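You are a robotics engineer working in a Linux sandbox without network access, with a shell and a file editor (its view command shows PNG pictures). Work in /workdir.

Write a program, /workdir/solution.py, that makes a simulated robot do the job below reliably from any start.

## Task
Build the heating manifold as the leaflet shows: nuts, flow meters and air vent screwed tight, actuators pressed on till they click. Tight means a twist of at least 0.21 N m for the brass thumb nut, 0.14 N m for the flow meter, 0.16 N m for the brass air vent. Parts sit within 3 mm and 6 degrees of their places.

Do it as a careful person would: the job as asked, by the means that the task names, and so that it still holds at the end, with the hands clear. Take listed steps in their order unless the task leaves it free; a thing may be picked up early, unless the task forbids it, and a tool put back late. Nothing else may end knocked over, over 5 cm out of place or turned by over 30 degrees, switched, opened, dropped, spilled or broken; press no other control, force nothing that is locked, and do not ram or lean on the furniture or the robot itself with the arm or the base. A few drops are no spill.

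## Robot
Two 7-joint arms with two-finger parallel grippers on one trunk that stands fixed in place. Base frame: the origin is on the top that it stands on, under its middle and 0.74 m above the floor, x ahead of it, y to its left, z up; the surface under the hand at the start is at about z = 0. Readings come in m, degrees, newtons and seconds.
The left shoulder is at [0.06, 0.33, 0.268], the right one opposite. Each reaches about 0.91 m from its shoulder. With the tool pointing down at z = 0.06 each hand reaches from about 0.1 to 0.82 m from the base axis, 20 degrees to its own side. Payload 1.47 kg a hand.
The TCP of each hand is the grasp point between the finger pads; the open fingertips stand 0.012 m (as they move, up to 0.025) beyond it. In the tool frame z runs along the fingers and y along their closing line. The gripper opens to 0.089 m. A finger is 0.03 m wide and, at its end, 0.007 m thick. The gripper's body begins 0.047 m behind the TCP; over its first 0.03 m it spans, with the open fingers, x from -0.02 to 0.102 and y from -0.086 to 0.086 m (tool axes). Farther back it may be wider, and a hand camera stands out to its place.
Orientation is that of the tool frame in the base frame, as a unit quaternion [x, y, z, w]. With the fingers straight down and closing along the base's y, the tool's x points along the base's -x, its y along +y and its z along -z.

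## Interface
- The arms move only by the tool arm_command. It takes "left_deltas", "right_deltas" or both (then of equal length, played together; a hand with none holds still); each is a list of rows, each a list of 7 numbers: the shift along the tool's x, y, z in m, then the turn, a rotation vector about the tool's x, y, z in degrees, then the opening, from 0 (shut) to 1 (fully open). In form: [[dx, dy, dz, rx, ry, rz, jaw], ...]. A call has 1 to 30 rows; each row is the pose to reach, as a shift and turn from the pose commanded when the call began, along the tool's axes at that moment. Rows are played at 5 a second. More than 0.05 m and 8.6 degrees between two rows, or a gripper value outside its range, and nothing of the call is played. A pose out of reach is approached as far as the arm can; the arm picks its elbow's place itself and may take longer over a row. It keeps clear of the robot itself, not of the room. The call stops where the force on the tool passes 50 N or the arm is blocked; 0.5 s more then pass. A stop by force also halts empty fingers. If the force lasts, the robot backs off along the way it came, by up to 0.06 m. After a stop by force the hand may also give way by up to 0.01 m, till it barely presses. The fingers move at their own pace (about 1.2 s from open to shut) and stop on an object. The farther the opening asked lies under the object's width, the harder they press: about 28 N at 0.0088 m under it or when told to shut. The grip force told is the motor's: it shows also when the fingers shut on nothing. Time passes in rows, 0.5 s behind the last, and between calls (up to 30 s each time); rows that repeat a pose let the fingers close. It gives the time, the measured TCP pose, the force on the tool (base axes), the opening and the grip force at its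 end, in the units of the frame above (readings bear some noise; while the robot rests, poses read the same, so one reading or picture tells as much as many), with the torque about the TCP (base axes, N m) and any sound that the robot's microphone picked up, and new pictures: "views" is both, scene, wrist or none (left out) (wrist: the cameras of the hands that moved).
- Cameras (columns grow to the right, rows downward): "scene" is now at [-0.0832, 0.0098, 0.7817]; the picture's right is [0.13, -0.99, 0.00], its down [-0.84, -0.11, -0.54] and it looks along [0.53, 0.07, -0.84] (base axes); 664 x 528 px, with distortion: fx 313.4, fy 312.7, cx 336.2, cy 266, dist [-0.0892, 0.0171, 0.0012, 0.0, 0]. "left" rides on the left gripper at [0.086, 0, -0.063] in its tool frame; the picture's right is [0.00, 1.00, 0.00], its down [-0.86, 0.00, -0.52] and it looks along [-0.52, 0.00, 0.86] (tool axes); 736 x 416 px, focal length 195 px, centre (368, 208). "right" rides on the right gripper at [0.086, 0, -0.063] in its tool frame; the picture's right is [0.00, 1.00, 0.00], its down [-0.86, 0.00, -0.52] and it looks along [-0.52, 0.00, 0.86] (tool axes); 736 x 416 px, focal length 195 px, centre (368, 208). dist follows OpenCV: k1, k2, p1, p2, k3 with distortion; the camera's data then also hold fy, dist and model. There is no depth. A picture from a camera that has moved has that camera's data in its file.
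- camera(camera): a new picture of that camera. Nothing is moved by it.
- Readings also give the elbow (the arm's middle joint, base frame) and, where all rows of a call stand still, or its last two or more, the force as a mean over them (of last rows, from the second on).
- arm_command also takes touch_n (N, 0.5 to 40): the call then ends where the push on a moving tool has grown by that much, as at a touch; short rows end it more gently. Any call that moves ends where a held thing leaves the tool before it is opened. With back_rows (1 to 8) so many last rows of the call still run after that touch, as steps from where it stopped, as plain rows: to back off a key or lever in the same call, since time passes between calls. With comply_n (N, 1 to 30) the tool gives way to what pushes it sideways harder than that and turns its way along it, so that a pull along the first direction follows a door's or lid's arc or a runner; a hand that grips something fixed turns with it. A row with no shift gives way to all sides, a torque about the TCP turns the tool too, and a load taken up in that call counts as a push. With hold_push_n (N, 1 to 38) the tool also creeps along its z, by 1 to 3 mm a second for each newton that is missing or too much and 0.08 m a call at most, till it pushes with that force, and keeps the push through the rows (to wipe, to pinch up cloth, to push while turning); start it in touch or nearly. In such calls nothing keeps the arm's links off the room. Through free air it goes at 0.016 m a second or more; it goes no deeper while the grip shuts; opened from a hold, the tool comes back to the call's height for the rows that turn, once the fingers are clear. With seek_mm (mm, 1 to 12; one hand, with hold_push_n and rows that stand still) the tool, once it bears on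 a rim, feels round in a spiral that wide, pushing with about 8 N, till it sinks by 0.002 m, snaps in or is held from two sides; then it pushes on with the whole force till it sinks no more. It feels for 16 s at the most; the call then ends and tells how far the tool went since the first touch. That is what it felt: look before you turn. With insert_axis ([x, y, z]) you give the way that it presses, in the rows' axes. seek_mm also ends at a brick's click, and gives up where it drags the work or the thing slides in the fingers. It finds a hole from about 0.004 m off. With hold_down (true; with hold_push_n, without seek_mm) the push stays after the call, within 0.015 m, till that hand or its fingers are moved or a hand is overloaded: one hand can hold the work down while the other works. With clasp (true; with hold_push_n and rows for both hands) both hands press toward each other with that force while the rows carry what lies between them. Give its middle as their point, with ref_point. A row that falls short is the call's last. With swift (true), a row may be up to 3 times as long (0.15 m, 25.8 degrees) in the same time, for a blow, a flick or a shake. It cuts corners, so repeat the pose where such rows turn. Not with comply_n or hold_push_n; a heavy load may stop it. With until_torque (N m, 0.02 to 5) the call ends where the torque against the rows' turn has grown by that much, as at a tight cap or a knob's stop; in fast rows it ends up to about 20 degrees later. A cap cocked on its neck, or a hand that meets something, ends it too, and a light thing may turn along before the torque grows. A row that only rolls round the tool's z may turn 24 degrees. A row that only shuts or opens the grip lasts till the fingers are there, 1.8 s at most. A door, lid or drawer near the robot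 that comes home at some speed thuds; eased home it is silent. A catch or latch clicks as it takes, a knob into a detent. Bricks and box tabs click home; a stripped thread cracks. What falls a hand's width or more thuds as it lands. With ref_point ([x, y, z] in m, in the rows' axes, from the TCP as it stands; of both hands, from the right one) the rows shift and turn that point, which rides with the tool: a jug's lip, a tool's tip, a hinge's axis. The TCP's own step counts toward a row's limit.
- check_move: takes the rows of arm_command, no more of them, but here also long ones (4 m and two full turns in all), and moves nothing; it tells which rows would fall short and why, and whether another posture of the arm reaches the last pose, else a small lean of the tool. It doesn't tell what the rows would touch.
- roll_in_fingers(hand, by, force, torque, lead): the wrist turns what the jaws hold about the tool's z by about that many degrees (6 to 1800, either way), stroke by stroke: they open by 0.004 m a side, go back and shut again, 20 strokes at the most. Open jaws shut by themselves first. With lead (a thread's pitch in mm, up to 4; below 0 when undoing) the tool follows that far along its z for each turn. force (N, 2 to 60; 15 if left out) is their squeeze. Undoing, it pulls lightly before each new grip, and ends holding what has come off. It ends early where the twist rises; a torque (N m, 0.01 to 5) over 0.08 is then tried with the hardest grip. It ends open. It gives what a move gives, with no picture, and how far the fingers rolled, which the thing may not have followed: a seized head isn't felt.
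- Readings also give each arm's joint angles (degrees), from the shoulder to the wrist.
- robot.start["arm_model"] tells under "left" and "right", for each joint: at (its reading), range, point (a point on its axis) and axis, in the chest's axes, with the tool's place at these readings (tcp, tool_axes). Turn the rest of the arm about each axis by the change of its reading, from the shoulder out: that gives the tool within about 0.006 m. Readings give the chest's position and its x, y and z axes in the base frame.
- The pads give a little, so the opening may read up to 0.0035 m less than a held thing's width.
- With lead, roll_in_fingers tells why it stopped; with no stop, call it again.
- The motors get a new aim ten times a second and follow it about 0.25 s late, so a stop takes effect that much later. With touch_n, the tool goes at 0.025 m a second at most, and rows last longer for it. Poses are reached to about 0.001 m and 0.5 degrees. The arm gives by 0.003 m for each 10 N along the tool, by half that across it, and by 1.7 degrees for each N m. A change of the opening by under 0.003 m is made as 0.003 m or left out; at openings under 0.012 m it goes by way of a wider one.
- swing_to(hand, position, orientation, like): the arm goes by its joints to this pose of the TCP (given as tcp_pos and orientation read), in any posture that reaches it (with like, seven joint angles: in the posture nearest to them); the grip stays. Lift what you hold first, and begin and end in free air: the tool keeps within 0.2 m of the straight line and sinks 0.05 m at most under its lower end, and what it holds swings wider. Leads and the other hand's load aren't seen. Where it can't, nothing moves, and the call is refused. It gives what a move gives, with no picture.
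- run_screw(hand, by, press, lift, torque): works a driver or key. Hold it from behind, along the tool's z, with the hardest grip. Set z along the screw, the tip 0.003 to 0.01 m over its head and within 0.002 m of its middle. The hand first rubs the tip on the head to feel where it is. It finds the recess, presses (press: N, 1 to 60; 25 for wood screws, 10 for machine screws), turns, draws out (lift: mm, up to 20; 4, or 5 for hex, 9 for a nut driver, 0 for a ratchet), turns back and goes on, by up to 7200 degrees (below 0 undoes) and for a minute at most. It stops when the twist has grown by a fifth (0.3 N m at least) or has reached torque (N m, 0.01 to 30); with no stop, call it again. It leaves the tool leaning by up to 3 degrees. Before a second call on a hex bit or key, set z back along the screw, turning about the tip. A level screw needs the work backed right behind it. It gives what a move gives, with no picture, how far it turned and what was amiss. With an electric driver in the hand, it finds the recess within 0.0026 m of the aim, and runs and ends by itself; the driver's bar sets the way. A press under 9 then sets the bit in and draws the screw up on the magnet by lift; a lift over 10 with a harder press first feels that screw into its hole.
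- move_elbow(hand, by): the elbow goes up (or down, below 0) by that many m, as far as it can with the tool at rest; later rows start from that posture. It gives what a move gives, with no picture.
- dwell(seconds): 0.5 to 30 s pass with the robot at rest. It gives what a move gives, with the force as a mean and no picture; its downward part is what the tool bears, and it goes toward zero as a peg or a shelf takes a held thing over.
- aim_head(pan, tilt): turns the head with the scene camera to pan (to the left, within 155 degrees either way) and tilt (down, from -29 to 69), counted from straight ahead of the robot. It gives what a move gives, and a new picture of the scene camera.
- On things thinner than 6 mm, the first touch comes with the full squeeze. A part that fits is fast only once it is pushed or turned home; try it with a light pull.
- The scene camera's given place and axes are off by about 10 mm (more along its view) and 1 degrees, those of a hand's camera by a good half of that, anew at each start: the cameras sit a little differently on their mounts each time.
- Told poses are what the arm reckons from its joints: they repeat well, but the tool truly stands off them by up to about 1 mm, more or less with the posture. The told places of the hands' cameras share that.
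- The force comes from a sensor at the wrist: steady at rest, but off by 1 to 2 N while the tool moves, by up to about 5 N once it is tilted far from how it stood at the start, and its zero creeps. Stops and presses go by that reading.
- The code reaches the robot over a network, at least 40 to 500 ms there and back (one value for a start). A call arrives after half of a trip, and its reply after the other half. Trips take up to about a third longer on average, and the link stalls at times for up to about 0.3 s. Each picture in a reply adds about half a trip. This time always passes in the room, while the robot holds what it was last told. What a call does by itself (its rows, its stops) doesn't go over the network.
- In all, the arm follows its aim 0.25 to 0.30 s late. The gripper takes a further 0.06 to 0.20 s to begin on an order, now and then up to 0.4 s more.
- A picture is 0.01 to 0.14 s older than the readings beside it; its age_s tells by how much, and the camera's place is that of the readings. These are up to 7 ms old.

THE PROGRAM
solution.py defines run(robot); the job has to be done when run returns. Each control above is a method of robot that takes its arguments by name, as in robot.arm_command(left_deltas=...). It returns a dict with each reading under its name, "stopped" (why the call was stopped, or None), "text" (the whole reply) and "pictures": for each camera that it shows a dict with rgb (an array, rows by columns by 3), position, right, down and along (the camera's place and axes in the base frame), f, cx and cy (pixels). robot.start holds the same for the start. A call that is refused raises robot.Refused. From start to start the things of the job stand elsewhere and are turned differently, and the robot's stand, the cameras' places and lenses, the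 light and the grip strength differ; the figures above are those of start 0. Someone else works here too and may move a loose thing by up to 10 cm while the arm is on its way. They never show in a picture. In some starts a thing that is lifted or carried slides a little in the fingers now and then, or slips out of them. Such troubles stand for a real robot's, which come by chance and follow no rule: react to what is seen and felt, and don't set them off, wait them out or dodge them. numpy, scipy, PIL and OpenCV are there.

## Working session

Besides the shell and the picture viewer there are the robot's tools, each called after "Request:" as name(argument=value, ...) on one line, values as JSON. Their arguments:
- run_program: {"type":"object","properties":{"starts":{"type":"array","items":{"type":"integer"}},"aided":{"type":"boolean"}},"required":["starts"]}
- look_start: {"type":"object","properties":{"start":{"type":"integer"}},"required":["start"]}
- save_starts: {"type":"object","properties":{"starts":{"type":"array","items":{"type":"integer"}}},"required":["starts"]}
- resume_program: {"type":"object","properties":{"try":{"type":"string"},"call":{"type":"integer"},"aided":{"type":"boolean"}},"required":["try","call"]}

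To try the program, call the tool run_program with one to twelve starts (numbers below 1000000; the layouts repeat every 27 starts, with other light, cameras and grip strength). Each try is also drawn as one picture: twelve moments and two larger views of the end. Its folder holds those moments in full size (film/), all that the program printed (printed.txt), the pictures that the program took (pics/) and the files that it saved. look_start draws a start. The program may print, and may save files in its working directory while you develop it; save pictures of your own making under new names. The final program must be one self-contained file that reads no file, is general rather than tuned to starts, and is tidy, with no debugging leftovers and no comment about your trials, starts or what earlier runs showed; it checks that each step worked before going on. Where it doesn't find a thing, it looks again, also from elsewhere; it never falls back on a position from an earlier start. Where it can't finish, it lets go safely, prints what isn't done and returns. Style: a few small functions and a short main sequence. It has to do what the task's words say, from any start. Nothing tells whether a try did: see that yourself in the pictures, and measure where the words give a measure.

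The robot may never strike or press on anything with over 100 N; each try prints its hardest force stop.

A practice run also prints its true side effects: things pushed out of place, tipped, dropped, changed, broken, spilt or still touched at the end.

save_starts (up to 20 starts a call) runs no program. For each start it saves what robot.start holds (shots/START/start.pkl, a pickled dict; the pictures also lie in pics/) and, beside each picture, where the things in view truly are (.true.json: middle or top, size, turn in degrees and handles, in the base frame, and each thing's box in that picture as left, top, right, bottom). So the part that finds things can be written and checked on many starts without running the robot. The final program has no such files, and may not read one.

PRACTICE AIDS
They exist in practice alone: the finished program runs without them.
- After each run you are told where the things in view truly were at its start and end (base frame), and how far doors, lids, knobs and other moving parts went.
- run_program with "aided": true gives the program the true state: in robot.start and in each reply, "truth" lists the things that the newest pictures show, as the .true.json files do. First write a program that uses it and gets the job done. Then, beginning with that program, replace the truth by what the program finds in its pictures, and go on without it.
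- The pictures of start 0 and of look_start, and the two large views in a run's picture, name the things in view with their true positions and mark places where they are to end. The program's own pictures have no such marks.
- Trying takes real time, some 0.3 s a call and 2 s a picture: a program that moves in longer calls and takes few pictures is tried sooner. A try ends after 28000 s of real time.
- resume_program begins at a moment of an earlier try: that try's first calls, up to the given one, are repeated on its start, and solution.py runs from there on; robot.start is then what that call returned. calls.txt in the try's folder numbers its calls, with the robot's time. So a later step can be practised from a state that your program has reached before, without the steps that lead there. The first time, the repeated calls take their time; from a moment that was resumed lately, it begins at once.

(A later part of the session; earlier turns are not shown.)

```bash
cd /workdir; ls runs/033_start396/film; sed -n 100,420p runs/033_start396/calls.txt | awk '{printf "%s:%s:%s ", $1,$2,substr($4,1,3)}' | fold -w 200; echo; ls runs/033_start396/pics | grep png | tr '\n' ' ' | cut -c1-2500; cat runs/033_start396/pics/014_left.json
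```

```text
00_0s.png
01_89s.png
02_183s.png
03_366s.png
04_563s.png
05_1038s.png
06_1313s.png
07_1814s.png
08_2230s.png
09_3070s.png
10_3582s.png
11_4104s.png
100:243.3:arm 101:243.5:cam 102:249.6:arm 103:249.7:cam 104:254.3:arm 105:255.3:arm 106:258.7:arm 107:260.2:arm 108:261.6:arm 109:262.7:arm 110:263.7:arm 111:264.9:arm 112:266.4:arm 113:273.1:arm 114:
275.9:arm 115:276.0:cam 116:277.8:arm 117:277.9:cam 118:282.7:arm 119:282.8:cam 120:285.9:arm 121:286.1:cam 122:293.9:arm 123:296.1:arm 124:297.1:arm 125:300.5:arm 126:302.0:arm 127:303.0:arm 128:304.
0:arm 129:305.1:arm 130:306.3:arm 131:307.5:arm 132:311.0:arm 133:311.1:cam 134:312.7:arm 135:312.8:cam 136:316.2:arm 137:316.3:cam 138:317.8:arm 139:317.9:cam 140:323.1:arm 141:324.7:arm 142:329.0:ar
m 143:331.0:arm 144:331.3:cam 145:333.2:arm 146:333.3:cam 147:335.4:mov 148:342.1:arm 149:343.3:arm 150:343.4:cam 151:345.5:arm 152:345.6:cam 153:347.8:arm 154:351.4:arm 155:352.8:arm 156:354.2:arm 15
7:355.7:arm 158:355.8:cam 159:356.8:arm 160:360.1:arm 161:360.2:cam 162:362.1:arm 163:365.4:arm 164:366.4:arm 165:367.6:arm 166:369.9:arm 167:370.1:cam 168:372.0:arm 169:372.1:cam 170:375.0:arm 171:37
9.5:arm 172:381.2:arm 173:387.2:arm 174:388.8:arm 175:392.5:arm 176:392.6:cam 177:394.1:mov 178:395.8:arm 179:395.9:cam 180:399.4:arm 181:402.9:arm 182:406.7:arm 183:408.1:arm 184:410.2:arm 185:410.3:
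cam 186:412.3:arm 187:412.4:cam 188:415.7:arm 189:415.8:cam 190:417.8:arm 191:417.9:cam 192:421.6:arm 193:425.0:arm 194:426.7:arm 195:430.5:arm 196:430.6:cam 197:432.6:arm 198:432.8:cam 199:435.0:arm 
200:435.1:cam 201:436.9:arm 202:437.0:cam 203:441.9:arm 204:443.7:arm 205:447.1:arm 206:451.2:arm 207:452.6:arm 208:454.9:arm 209:455.0:cam 210:457.1:arm 211:457.3:cam 212:460.0:arm 213:460.1:cam 214:
462.1:arm 215:462.2:cam 216:466.1:arm 217:469.5:arm 218:473.4:arm 219:474.8:arm 220:477.1:arm 221:477.2:cam 222:479.3:arm 223:479.4:cam 224:480.9:dwe 225:482.1:dwe 226:482.9:arm 227:483.9:arm 228:486.
0:arm 229:486.2:cam 230:488.1:arm 231:488.2:cam 232:492.8:arm 233:494.4:arm 234:497.8:arm 235:501.7:arm 236:503.3:arm 237:505.4:arm 238:505.5:cam 239:507.4:arm 240:507.5:cam 241:509.9:arm 242:510.0:ca
m 243:512.0:arm 244:512.1:cam 245:515.7:arm 246:519.2:arm 247:523.2:arm 248:524.6:arm 249:526.7:arm 250:526.8:cam 251:528.7:arm 252:528.9:cam 253:531.2:arm 254:531.3:cam 255:533.2:arm 256:533.4:cam 25
7:540.6:arm 258:541.7:arm 259:541.8:cam 260:543.0:mov 261:544.7:arm 262:544.8:cam 263:546.4:dwe 264:547.5:dwe 265:548.3:arm 266:549.6:arm 267:553.7:arm 268:555.3:arm 269:555.4:cam 270:557.6:arm 271:55
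7.7:cam 272:563.5:arm 273:565.1:arm 274:568.5:arm 275:572.3:arm 276:574.0:arm 277:576.0:arm 278:576.2:cam 279:578.1:arm 280:578.2:cam 281:584.2:arm 282:586.8:arm 283:586.9:cam 284:588.6:arm 285:588.8:
cam 286:593.1:arm 287:594.8:arm 288:594.9:cam 289:597.0:arm 290:597.1:cam 291:600.4:arm 292:603.8:arm 293:607.6:arm 294:609.3:arm 295:611.6:arm 296:611.7:cam 297:613.8:arm 298:613.9:cam 299:619.7:arm 
300:621.3:arm 301:626.6:arm 302:628.6:arm 303:631.1:arm 304:631.2:cam 305:633.7:arm 306:635.4:arm 307:635.5:cam 308:638.4:arm 309:639.4:arm 310:643.1:arm 311:644.6:arm 312:646.0:arm 313:647.5:arm 314:
647.6:cam 315:648.6:arm 316:652.5:arm 317:653.5:arm 318:653.6:cam 319:655.6:arm 320:658.0:arm 321:659.3:arm 322:660.8:arm 323:662.1:arm 324:663.5:arm 325:664.7:arm 326:666.2:arm 327:667.4:arm 328:669.
0:arm 329:670.2:arm 330:671.7:arm 331:671.8:cam 332:673.8:arm 333:676.4:arm 334:677.7:arm 335:679.0:arm 336:680.2:arm 337:682.3:arm 338:683.5:arm 339:685.0:arm 340:686.7:arm 341:686.8:cam 342:688.3:ar
m 343:688.4:cam 344:691.2:arm 345:695.7:arm 346:697.4:arm 347:699.8:arm 348:700.0:cam 349:701.7:arm 350:701.8:cam 351:704.3:dwe 352:705.4:dwe 353:706.2:arm 354:707.5:arm 355:709.3:arm 356:709.4:cam 35
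7:711.4:arm 358:711.5:cam 359:717.9:arm 360:718.0:cam 361:724.8:arm 362:727.4:arm 363:727.5:cam 364:730.9:arm 365:731.0:cam 366:735.5:arm 367:736.6:arm 368:736.7:cam 369:760.7:arm 370:762.3:arm 371:76
6.2:arm 372:766.3:cam 373:769.7:arm 374:769.8:cam 375:773.0:arm 376:776.6:arm 377:778.0:arm 378:779.5:arm 379:780.9:arm 380:781.0:cam 381:782.0:arm 382:783.2:arm 383:783.3:cam 384:785.4:arm 385:788.8:
arm 386:790.0:arm 387:791.4:arm 388:792.9:arm 389:793.0:cam 390:794.6:arm 391:794.7:cam 392:797.4:arm 393:801.9:arm 394:803.6:arm 395:805.9:arm 396:806.1:cam 397:807.6:arm 398:807.8:cam 399:811.6:arm 
400:811.7:cam 401:813.2:arm 402:813.3:cam 403:817.9:arm 404:819.3:arm 405:819.4:cam 406:820.8:arm 407:822.4:arm 408:822.5:cam 409:824.8:arm 410:828.4:arm 411:829.9:arm 412:831.3:arm 413:832.7:arm 414:
832.9:cam 415:833.9:arm 416:837.2:arm 417:837.3:cam 418:839.4:arm 419:841.7:arm 420:842.9:arm 
000_left.png 000_right.png 000_scene.png 007_left.png 011_left.png 014_left.png 017_left.png 023_right.png 027_right.png 030_right.png 033_right.png 037_right.png 042_right.png 045_right.png 048_right.png 051_right.png 053_right.png 060_left.png 065_left.png 068_left.png 071_left.png 073_left.png 076_left.png 080_left.png 082_left.png 089_left.png 094_left.png 1008_right.png 1010_right.png 1016_right.png 1019_right.png 101_left.png 1034_right.png 103_left.png 1059_right.png 105_left.png 1061_right.png 1067_right.png 1075_right.png 1077_right.png 1079_right.png 107_left.png 1083_right.png 1085_right.png 1088_right.png 1091_right.png 1095_right.png 1097_right.png 1100_right.png 1102_right.png 1104_right.png 1109_left.png 1114_left.png 1116_left.png 1119_left.png 1121_left.png 1123_left.png 1127_right.png 1129_right.png 1135_right.png 1141_right.png 1142_left.png 114_left.png 1151_left.png 1155_left.png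 1170_left.png 1196_left.png 1198_left.png 119_left.png 1204_left.png 1207_left.png 1222_left.png 1241_left.png 1243_left.png 1249_left.png 1251_left.png 1254_left.png 1258_left.png 1260_left.png 1263_left.png 1266_left.png 1268_left.png 126_left.png 1280_left.png 1282_left.png 1284_left.png 1288_left.png 128_left.png 1290_left.png 1293_left.png 1296_left.png 1298_left.png 1301_left.png 1305_left.png 1307_left.png 1310_left.png 1312_left.png 1314_left.png 1319_right.png 1323_right.png 1326_right.png 1329_right.png 1331_right.png 1333_right.png 1340_right.png 1342_right.png 1346_right.png 1350_right.png 1352_right.png 1355_right.png 1358_right.png 1362_right.png 1364_right.png 1366_right.png 1368_right.png 1370_right.png 1375_left.png 1379_left.png 1381_left.png 1383_left.png 1385_left.png 1387_left.png 1393_left.png 1395_left.png 1399_left.png 1404_left.png 1406_left.png 1409_left.png 1412_left.png 1416_left.png 1418_left.png 1420_left.png 1422_left.png 1427_right.png 142_left.png 1431_right.png 1433_right.png 1436_right.png 1438_right.png 1440_right.png 1444_right.png 1446_right.png 144_left.png 1452_right.png 1458_right.png 1459_left.png 1468_left.png 146_left.png 1472_left.png 1488_left.png 148_left.png 1507_left.png 1509_left.png 1515_left.png 1517_left.png 1520_left.png 1524_left.png 1526_left.png 1529_left.png 1531_left.png 1533_left.png 1536_left.png 1540_left.png 1542_left.png 1545_left.png 1547_left.png 1549_left.png 1554_right.png 1558_right.png 1561_right.png 1564_right.png 1566_right.png 1569_right.png 1575_right.png 1577_right.png 1581_right.png 15
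{"position": [0.4101, 0.1, 0.255], "right": [-0.0024, -1.0, 0.0016], "down": [-0.973, 0.0027, 0.2308], "along": [-0.2308, -0.001, -0.973], "f": 194.6, "cx": 368.0, "cy": 208.0, "age_s": 0.044}
```

```bash
cd /workdir; cat dev/p3_arm.py
```

```text
# ---------------------------------------------------------------- arms

MARGINS, WIDE_BERTH = np.array([8, 8, 8, 5.5, 8, 8, 8]), 1.1

# Points of the hand and wrist, each with the distance that the robot keeps it from its post, its columns and its shoulders.
KEEP_OFF = np.array([[0, 27, 15, 73, 99, 0], [0, -27, 15, 73, 99, 0], [0, 45, -23, 80, 109, 0], [0, -45, -23, 80, 109, 0],
                     [89, 0, -70, 56, 85, 135], [0, 0, -130, 94, 121, 190], [0, 0, -180, 94, 121, 196],
                     [0, 0, -250, 75, 100, 175]]) * MM


def clear_of_robot(tool, share=1.0):
    x, y, z = tool(KEEP_OFF[:, :3]).T
    aside = np.hypot(x - 0.06, np.abs(y) - 0.33)
    return (np.c_[np.hypot(x, y), aside, np.hypot(aside, np.maximum(0.268 - z, 0))] > share * KEEP_OFF[:, 3:]).all()


class Kinematics:
    def __init__(self, start, side):
        model, chest = start["arm_model"][side], np.array(start["chest position"])
        self.zero, self.limits = np.array(model["at"]), np.array(model["range"])
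        self.points, self.axes = np.array(model["point"]) + chest, unit(np.array(model["axis"]))
        self.tool = Pose(model["tcp"] + chest, Rotation.from_matrix(np.array(model["tool_axes"]).T).as_matrix())

    def forward(self, joints):
        """The tool's pose, and a point and the axis of each joint."""
        R, t, points, axes = np.eye(3), np.zeros(3), [], []
        for point, axis, by in zip(self.points, self.axes, np.radians(joints - self.zero)):
            points.append(R @ point + t)
            axes.append(R @ axis)
            M = cv2.Rodrigues(axis * by)[0]
            t, R = t + R @ (point - M @ point), R @ M
        return Pose(t, R) @ self.tool, np.array(points), np.array(axes)

    def solve(self, pose, joints):
        """Joint angles near the given ones, elbow up, that reach the pose; None if there are none."""
        for k in range(40):
            tool, points, axes = self.forward(joints)
            error = np.r_[pose.p - tool.p, 0.2 * rotvec(pose.R @ tool.R.T)]
            if k > 8 and np.linalg.norm(error) < 2e-4:
                return joints
            J = np.vstack([np.cross(axes, tool.p - points).T, 0.2 * axes.T])
            inverse = J.T @ np.linalg.inv(J @ J.T + 1e-4 * np.eye(6))
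            upright = -0.5 * np.radians(joints[2]) * np.eye(7)[2] * (k < 8)
            step = inverse @ (error - J @ upright) + upright
            step *= min(1.0, 0.5 / (np.abs(step).max() + 1e-9))
            joints = np.clip(joints + np.degrees(step), self.limits[:, 0] + MARGINS, self.limits[:, 1] - MARGINS)
        return None

    def wrist(self, pose):
        """About where the wrist's middle stands from the shoulder: behind the tool and a little to the robot's side."""
        behind = pose.p - 0.246 * pose.axis - self.points[0]
        across = np.array([-behind[1], behind[0], 0])
        return behind - 0.076 * unit(np.cross(pose.axis, across))

    def within_reach(self, pose):
        wrist = self.wrist(pose)
        return 0.145 < np.linalg.norm(wrist) < 0.63 and wrist[:2] @ (pose.p - self.points[0])[:2] > 0

    def eased(self, pose):
        """The pose, shifted level till the arm is neither cramped nor stretched, and well clear of the robot."""
        x, y, z = self.wrist(pose)
        level = np.clip(np.hypot(x, y), *np.sqrt(np.maximum(np.array([0.19, 0.6]) ** 2 - z * z, 0)))
        pose = pose.shifted(unit(np.array([x, y, 0])) * (level - np.hypot(x, y)))
        return next((other for other in (pose.shifted(X * by) for by in np.arange(0, 0.12, 0.005))
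                     if clear_of_robot(other, WIDE_BERTH)), pose)

    def postures(self, pose):
        """The postures, with the elbow up if may be, that reach the pose."""
        wrist = pose.p - 0.25 * pose.axis - self.points[0]
        swivel = np.degrees(np.arctan2(wrist[1], wrist[0])) * np.sign(self.axes[0, 2])
        found = []
        for roll in (-110.0, 0.0, 110.0):
            joints = self.solve(pose, np.array([swivel, 0, 0, 110, 0, 75, roll]))
            if joints is not None and all(np.abs(joints - other).max() > 20 for other in found):
                found.append(joints)
        return found

    @staticmethod
    def unmirrored(joints):
        """The shoulder has two sets of angles for each posture; this is the one with the upper arm twisted less."""
        swivel, lift, twist = joints[:3]
        return np.r_[swivel % 360 - 180, -lift, twist % 360 - 180, joints[3:]] if abs(twist) > 90 else joints

    @staticmethod
    def plain(joints):
        return abs(joints[2]) < 45 and abs(joints[4]) < 125 and joints[5] > 5


class Arm:
    def __init__(self, robot, side, clicks):
        """The clicks that are heard while this arm works are added to the given list."""
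        self.robot, self.side, self.sign = robot, side, 1 if side == "left" else -1
        self.kinematics = Kinematics(robot.start, side)
        self.mount, self.opening = Pose(), FULL_OPEN
        self.held, self.grasp, self.held_width, self.hanging = None, None, 0.0, Z
        self.clicks, self.failed = clicks, []
        self.home = Pose([0.16, 0.55 * self.sign, 0.3], pointing_down(180))
        self.take_stock()

    def ask(self, control, **arguments):
        try:
            return getattr(self.robot, control)(**arguments)
        except self.robot.Refused as refusal:
            raise Trouble(f"{control} was refused: {refusal}")

    def call(self, control, **arguments):
        """Uses a control and takes in its readings; returns why it stopped, or None."""
        self.reply = self.ask(control, **arguments)
        value = lambda name: np.array(self.reply[f"{self.side}_{name}"], float)
        self.pose = Pose(value("tcp_pos"), Rotation.from_quat(value("orientation")).as_matrix())
        self.joints = Kinematics.unmirrored(value("joint angles"))
        self.force, self.width = value("ft_force"), float(value("grip_width"))
        self.clicks += [sound for sound in ("snap", "click") if sound in self.reply.get("heard", "")]
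        if self.held and self.width < self.held_width - 4 * MM:
            kind, self.aim, self.held_width = self.held.kind, self.pose, self.width
            self.held = self.held if self.width > self.opening + 2.5 * MM else None
            raise Trouble(f"the {kind} slipped")
        return self.reply["stopped"]

    def look(self):
        return Picture(self.ask("camera", camera=self.side)["pictures"][self.side], self.width, self.mount)

    def downward(self):
        """The way in which a part would slide between the pads, in the tool's axes."""
        return unit(-self.pose.R[2] * [1, 0, 1])

    def play(self, poses, **options):
        """Plays the poses as rows; returns why it stopped early, or None."""
        while poses:
            batch, poses = poses[:30], poses[30:]
            steps = [self.aim.step_to(pose) for pose in batch]
            rows = [[*s[:3].tolist(), *np.degrees(s[3:]).tolist(), self.opening / FULL_OPEN] for s in steps]
            stopped = self.call("arm_command", **{f"{self.side}_deltas": rows}, **options)
            off = batch[-1].step_to(self.pose)
            if stopped or "hold_push_n" in options or np.linalg.norm(off[:3]) > 5 * MM or np.linalg.norm(off[3:]) > 0.06:
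                self.aim = self.pose
                return stopped or (None if "hold_push_n" in options else "it fell short")
            self.aim = batch[-1].nudged(0.3 * off)
        return None

    def line(self, goal, step=0.04, start=None):
        start = start or self.aim
        turn = rotvec(start.R.T @ goal.R)
        count = int(max(np.linalg.norm(goal.p - start.p) / step, np.degrees(np.linalg.norm(turn)) / 8)) + 1
        return [Pose(start.p + (goal.p - start.p) * k / count, start.R @ cv2.Rodrigues(turn * k / count)[0])
                for k in range(1, count + 1)]

    def follow(self, path):
        if why := self.play(path + path[-1:]):
            self.failed.append(path[-1])
            raise Trouble(f"the {self.side} arm was held up: {why}")

    def move(self, goal, step=0.03):
        self.follow(self.line(goal, step))

    def rise(self, by):
        """Goes straight up by so much, or as far as it can."""
        self.play(self.line(self.aim.shifted(Z * by), 0.01))

    def feel(self, goal, force, step=0.004):
        """Goes slowly towards the goal till something pushes back; returns how far short of it that was."""
        self.play(self.line(goal, step) + [goal], touch_n=force)
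        return np.linalg.norm(goal.p - self.pose.p)

    def grip(self, opening):
        self.opening = float(np.clip(opening, 0, FULL_OPEN))
        self.play([self.aim])

    def let_go(self, spare=0.012, rise=0.06):
        """Opens the fingers by so much and draws back along them."""
        self.held = None
        self.grip(self.width + spare)
        self.play(self.line(self.aim.back(rise), 0.02))

    def parked(self):
        return np.linalg.norm(self.aim.p - self.home.p) < 0.02

    def take_stock(self):
        """Finds out where the hand stands, and whether it still holds its part."""
        self.call("dwell", seconds=0.5)
        self.aim = self.pose

    def effort(self, pose):
        """A rough cost of working at this pose: far over on the other side, turned a long way, or where it failed before."""
        failures = sum(np.linalg.norm(pose.p - old.p) < 0.03 and (pose.R * old.R).sum() > 2.85 for old in self.failed)
        return 100 * max(0.0, 0.05 - self.sign * pose.p[1]) + 4 * np.linalg.norm(rotvec(self.aim.R.T @ pose.R)) + 60 * failures

    def strain(self, pose, back=0.0):
        """The cost of working near the end of the wrist's turn, at the pose and so far behind it; None if out of reach."""
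        if not (clear_of_robot(pose) and clear_of_robot(pose.back(back))):
            return None
        pairs = [(joints, self.kinematics.solve(pose.back(back), joints))
                 for joints in filter(Kinematics.plain, self.kinematics.postures(pose))]
        return min((1.5 * max(0, abs(near[6]) - 145, abs(far[6]) - 145) for near, far in pairs if far is not None), default=None)

    def followable(self, poses, joints):
        """How many of the poses the arm can follow from these joint angles on, and its angles then."""
        for count, pose in enumerate(poses):
            further = self.kinematics.solve(pose, joints)
            if further is None or not clear_of_robot(pose, WIDE_BERTH if pose.p[2] > 0.1 else 1.0):
                return count, joints
            joints = further
        return len(poses), joints

    def bulk(self):
        """Points of the hand and its load, in the tool's frame."""
        hand = hand_for(Pose(), min(self.width, self.opening), abs(self.width - self.opening))
        return np.vstack([body.corners for body in (hand, self.held) if body])

    def turning(self, poses, begin, end):
        """A path through the poses' places on which the tool turns as it would if the joints went evenly from begin to end."""
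        places, path, bulk = np.array([pose.p for pose in poses]), poses[:1], self.bulk()
        lowest = min((bulk @ pose.R[2]).min() for pose in (poses[0], poses[-1]))
        count = int(max(np.abs(end - begin).max() / 7, len(poses) - 1))
        for share in np.arange(1, count) / count:
            place = [np.interp(share, np.linspace(0, 1, len(places)), column) for column in places.T]
            R = self.kinematics.forward(begin + (end - begin) * share)[0].R
            pose = Pose(place, R).shifted(Z * max(0.0, lowest - (bulk @ R[2]).min()))
            path += self.line(self.kinematics.eased(pose), 0.045, path[-1])
        return path[1:] + self.line(poses[-1], 0.045, path[-1])

    def through(self, *stops):
        return [stops[0]] + [pose for a, b in zip(stops, stops[1:]) if np.linalg.norm(a.p - b.p) > MM
                             for pose in self.line(b, start=a)]

    def route(self, goal):
        """The corners of the way to the goal; a long way or a wide turn is made where the arm has room."""
        if np.linalg.norm(self.aim.p - goal.p) < 0.15 and np.linalg.norm(rotvec(self.aim.R.T @ goal.R)) < 0.6:
            return [self.aim, self.aim, goal, goal]
        roomy = lambda pose: Pose([max(pose.p[0], 0.3), self.sign * max(self.sign * pose.p[1], -0.15), pose.p[2]], pose.R)
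        return [self.aim, roomy(self.aim), roomy(goal), goal]

    def legs(self, goal, height):
        """The way to the goal in three legs (up and out, across, down), and the joint angles at the end of the second."""
        postures = self.kinematics.postures(goal)
        if not postures:
            self.failed.append(goal)
            raise Trouble(f"out of the {self.side} arm's reach")
        joints = min(postures, key=lambda other: (not Kinematics.plain(other), np.abs(other - self.joints).max()))
        up, first, last, over = (pose.shifted(Z * max(0, height - pose.p[2])) for pose in self.route(goal))
        leaving, arriving = self.through(self.aim, up, first), self.through(goal, over, last)
        (out, begin), (back, end) = self.followable(leaving[1:], self.joints), self.followable(arriving[1:], joints)
        crossing = leaving[out:] + self.through(first, last)[1:-1] + arriving[back:][::-1]
        return leaving[1:out + 1], self.turning(crossing, begin, end), arriving[:back][::-1], end

    def swing(self, goal, height):
        """Works the hand loose where it got stuck and swings it over by its joints; returns the rest of the way to the goal."""
        for way in (Z, self.sign * Y, X):
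            self.feel(self.aim.shifted(0.06 * way), 6, 0.01)
            _, across, down, end = self.legs(goal, max(height, 0.15) + 0.06)
            with contextlib.suppress(self.robot.Refused):
                self.robot.swing_to(hand=self.side, position=across[-1].p.tolist(), like=end.tolist(),
                                    orientation=Rotation.from_matrix(across[-1].R).as_quat().tolist())
                self.take_stock()
                return self.line(across[-1]) + down
        raise Trouble(f"the {self.side} arm is stuck")

    def travel(self, goal, height):
        """Rises to the height, crosses over, and comes down."""
        if abs(self.joints[2]) > 50 and abs(self.joints[1]) > 15:
            self.call("move_elbow", hand=self.side, by=0.2)
        out, across, down, _ = self.legs(goal, height)
        first, rest = (out + across + down, []) if len(across) < 8 else (out + across, down)
        if why := self.play(first + first[-1:]):
            note("STUCK", self.side, self.pose.p / MM, self.joints, "for", goal.p / MM, why)
            self.failed.append(goal)
            if "force" in why:
                raise Trouble(f"the {self.side} arm met something")
            rest = self.swing(goal, height)
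        if rest:
            self.follow(rest)
```

```bash
cd /workdir; cat > tmp/sheet.py <<'E'
import sys,glob,os,re,cv2,numpy as np
run,a,b=sys.argv[1],int(sys.argv[2]),int(sys.argv[3]);cols=int(sys.argv[4]) if sys.argv[4:] else 5
fs=sorted((int(os.path.basename(f).split('_')[0]),f) for f in glob.glob(f'/workdir/runs/{run}/pics/*.png'))
fs=[(k,f) for k,f in fs if a<=k<=b];w=1900//cols;h=w*416//736
ims=[]
for k,f in fs:
    im=cv2.resize(cv2.imread(f),(w,h),interpolation=cv2.INTER_AREA);cv2.putText(im,os.path.basename(f)[:-4],(4,16),0,0.55,(0,255,255),2);ims.append(im)
while len(ims)%cols: ims.append(np.zeros_like(ims[0]))
cv2.imwrite('/workdir/tmp/a.png',np.vstack([np.hstack(ims[k:k+cols]) for k in range(0,len(ims),cols)]));print(len(fs))
E
python3 tmp/sheet.py 033_start396 100 260
```

```text
40
```

View /workdir/tmp/a.png

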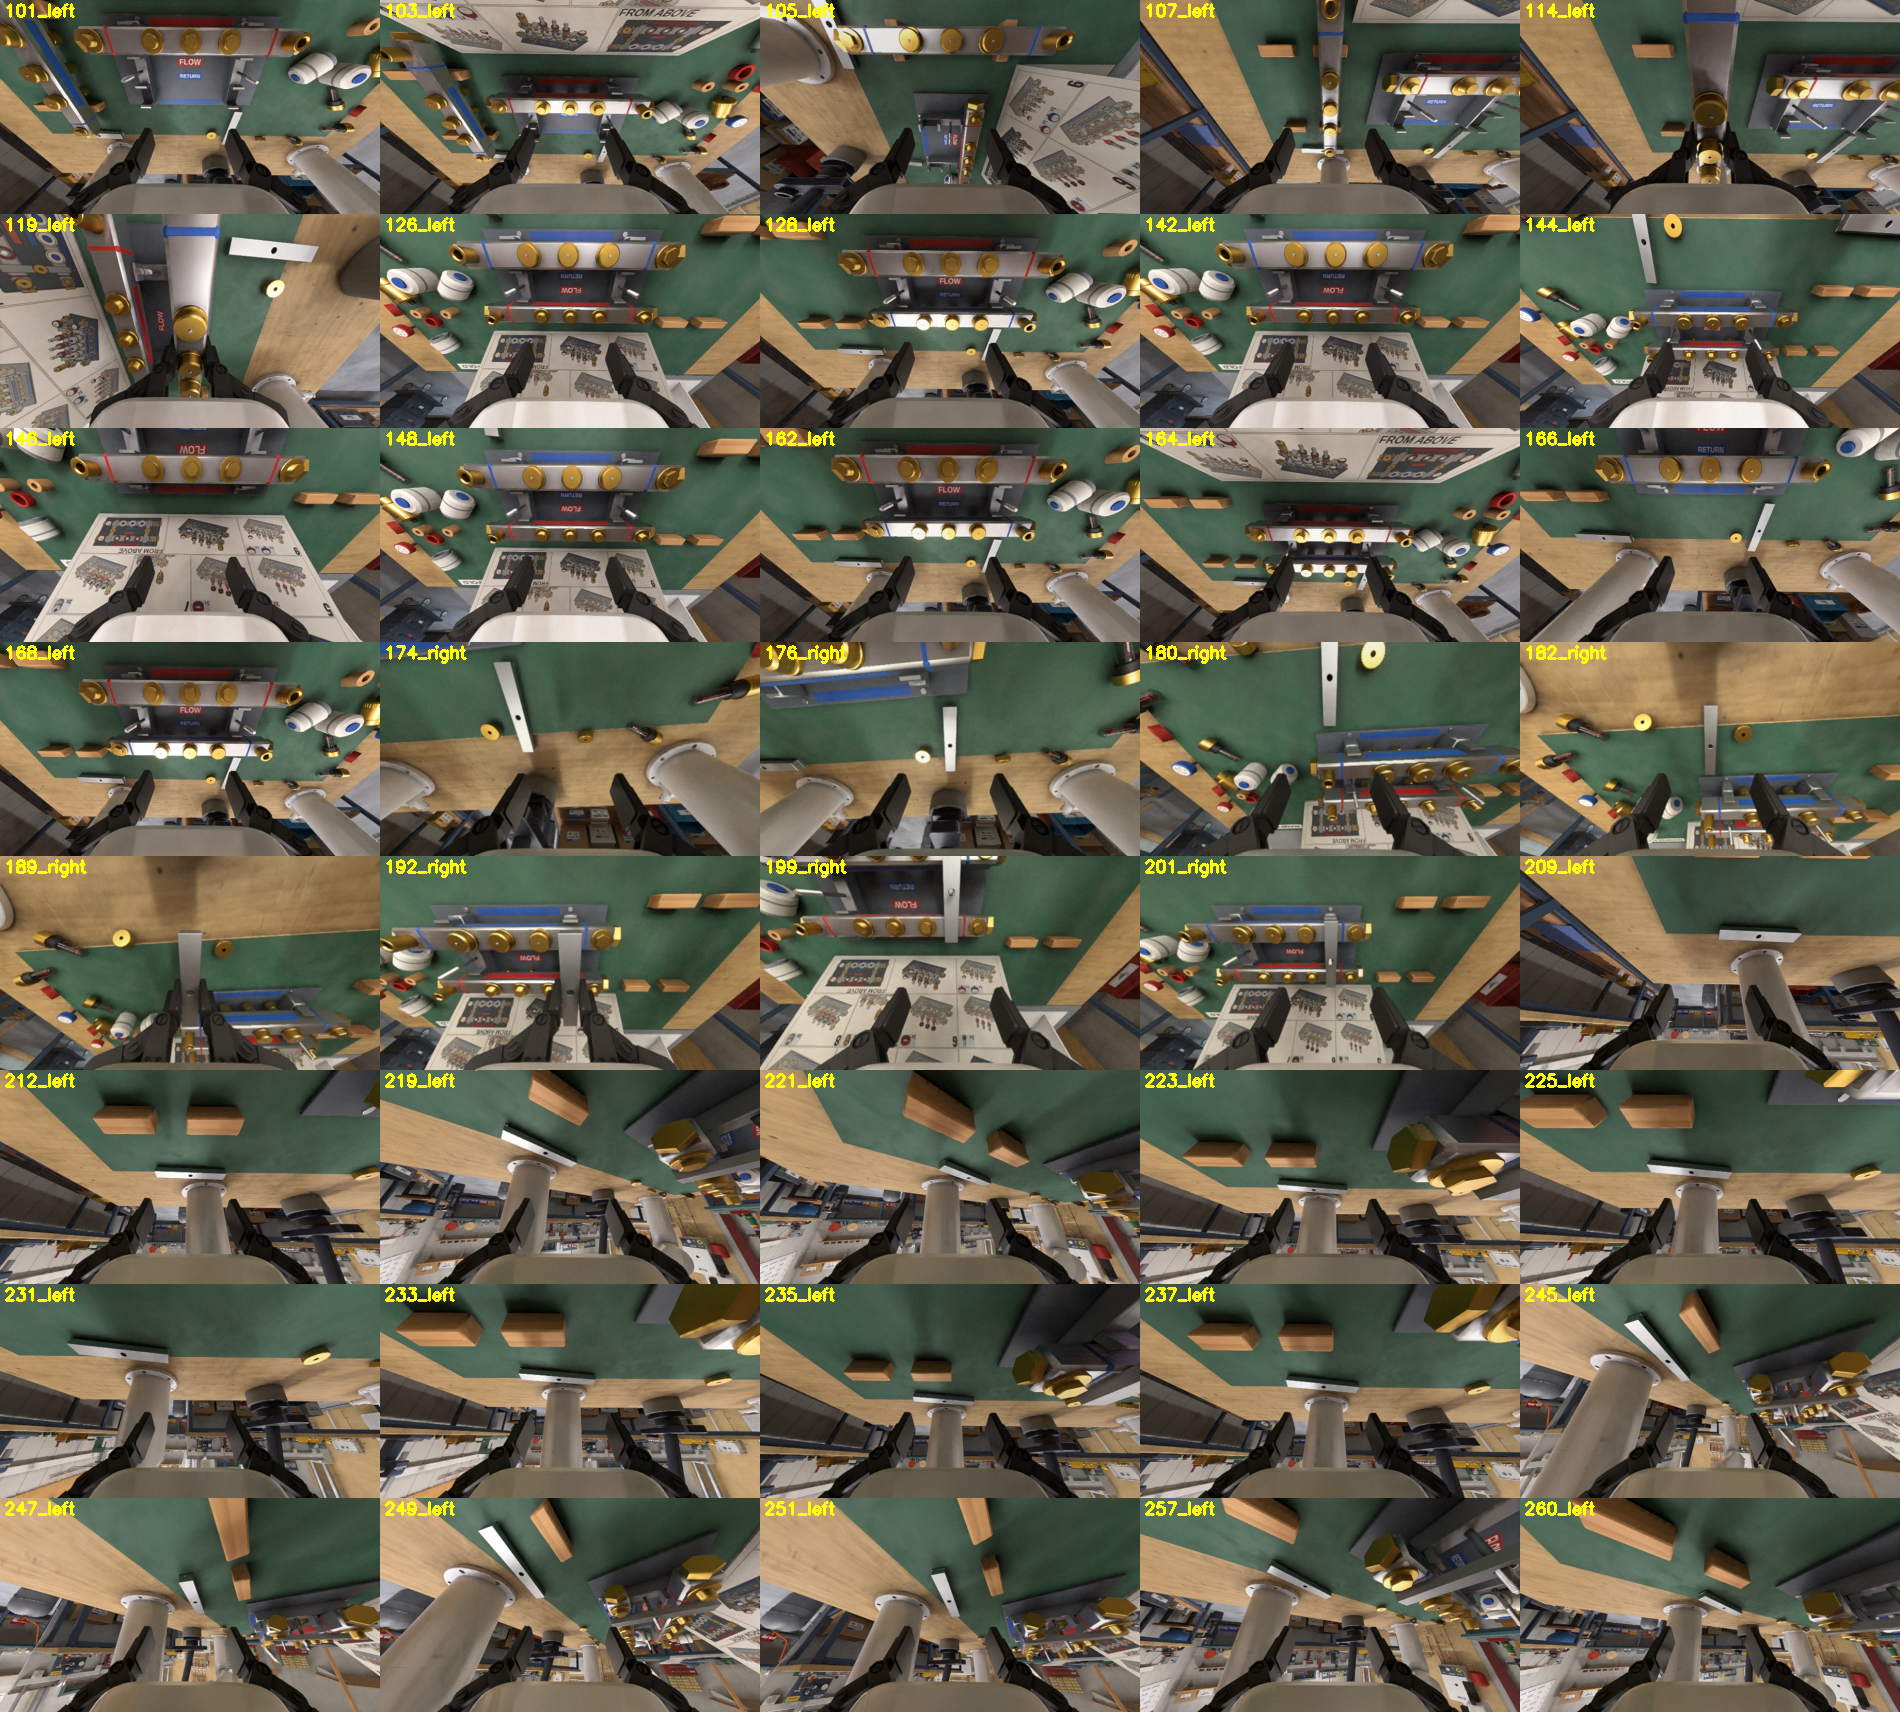

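```bash
cd /workdir; python3 tmp/sheet.py 033_start396 261 440
```

```text
43
```

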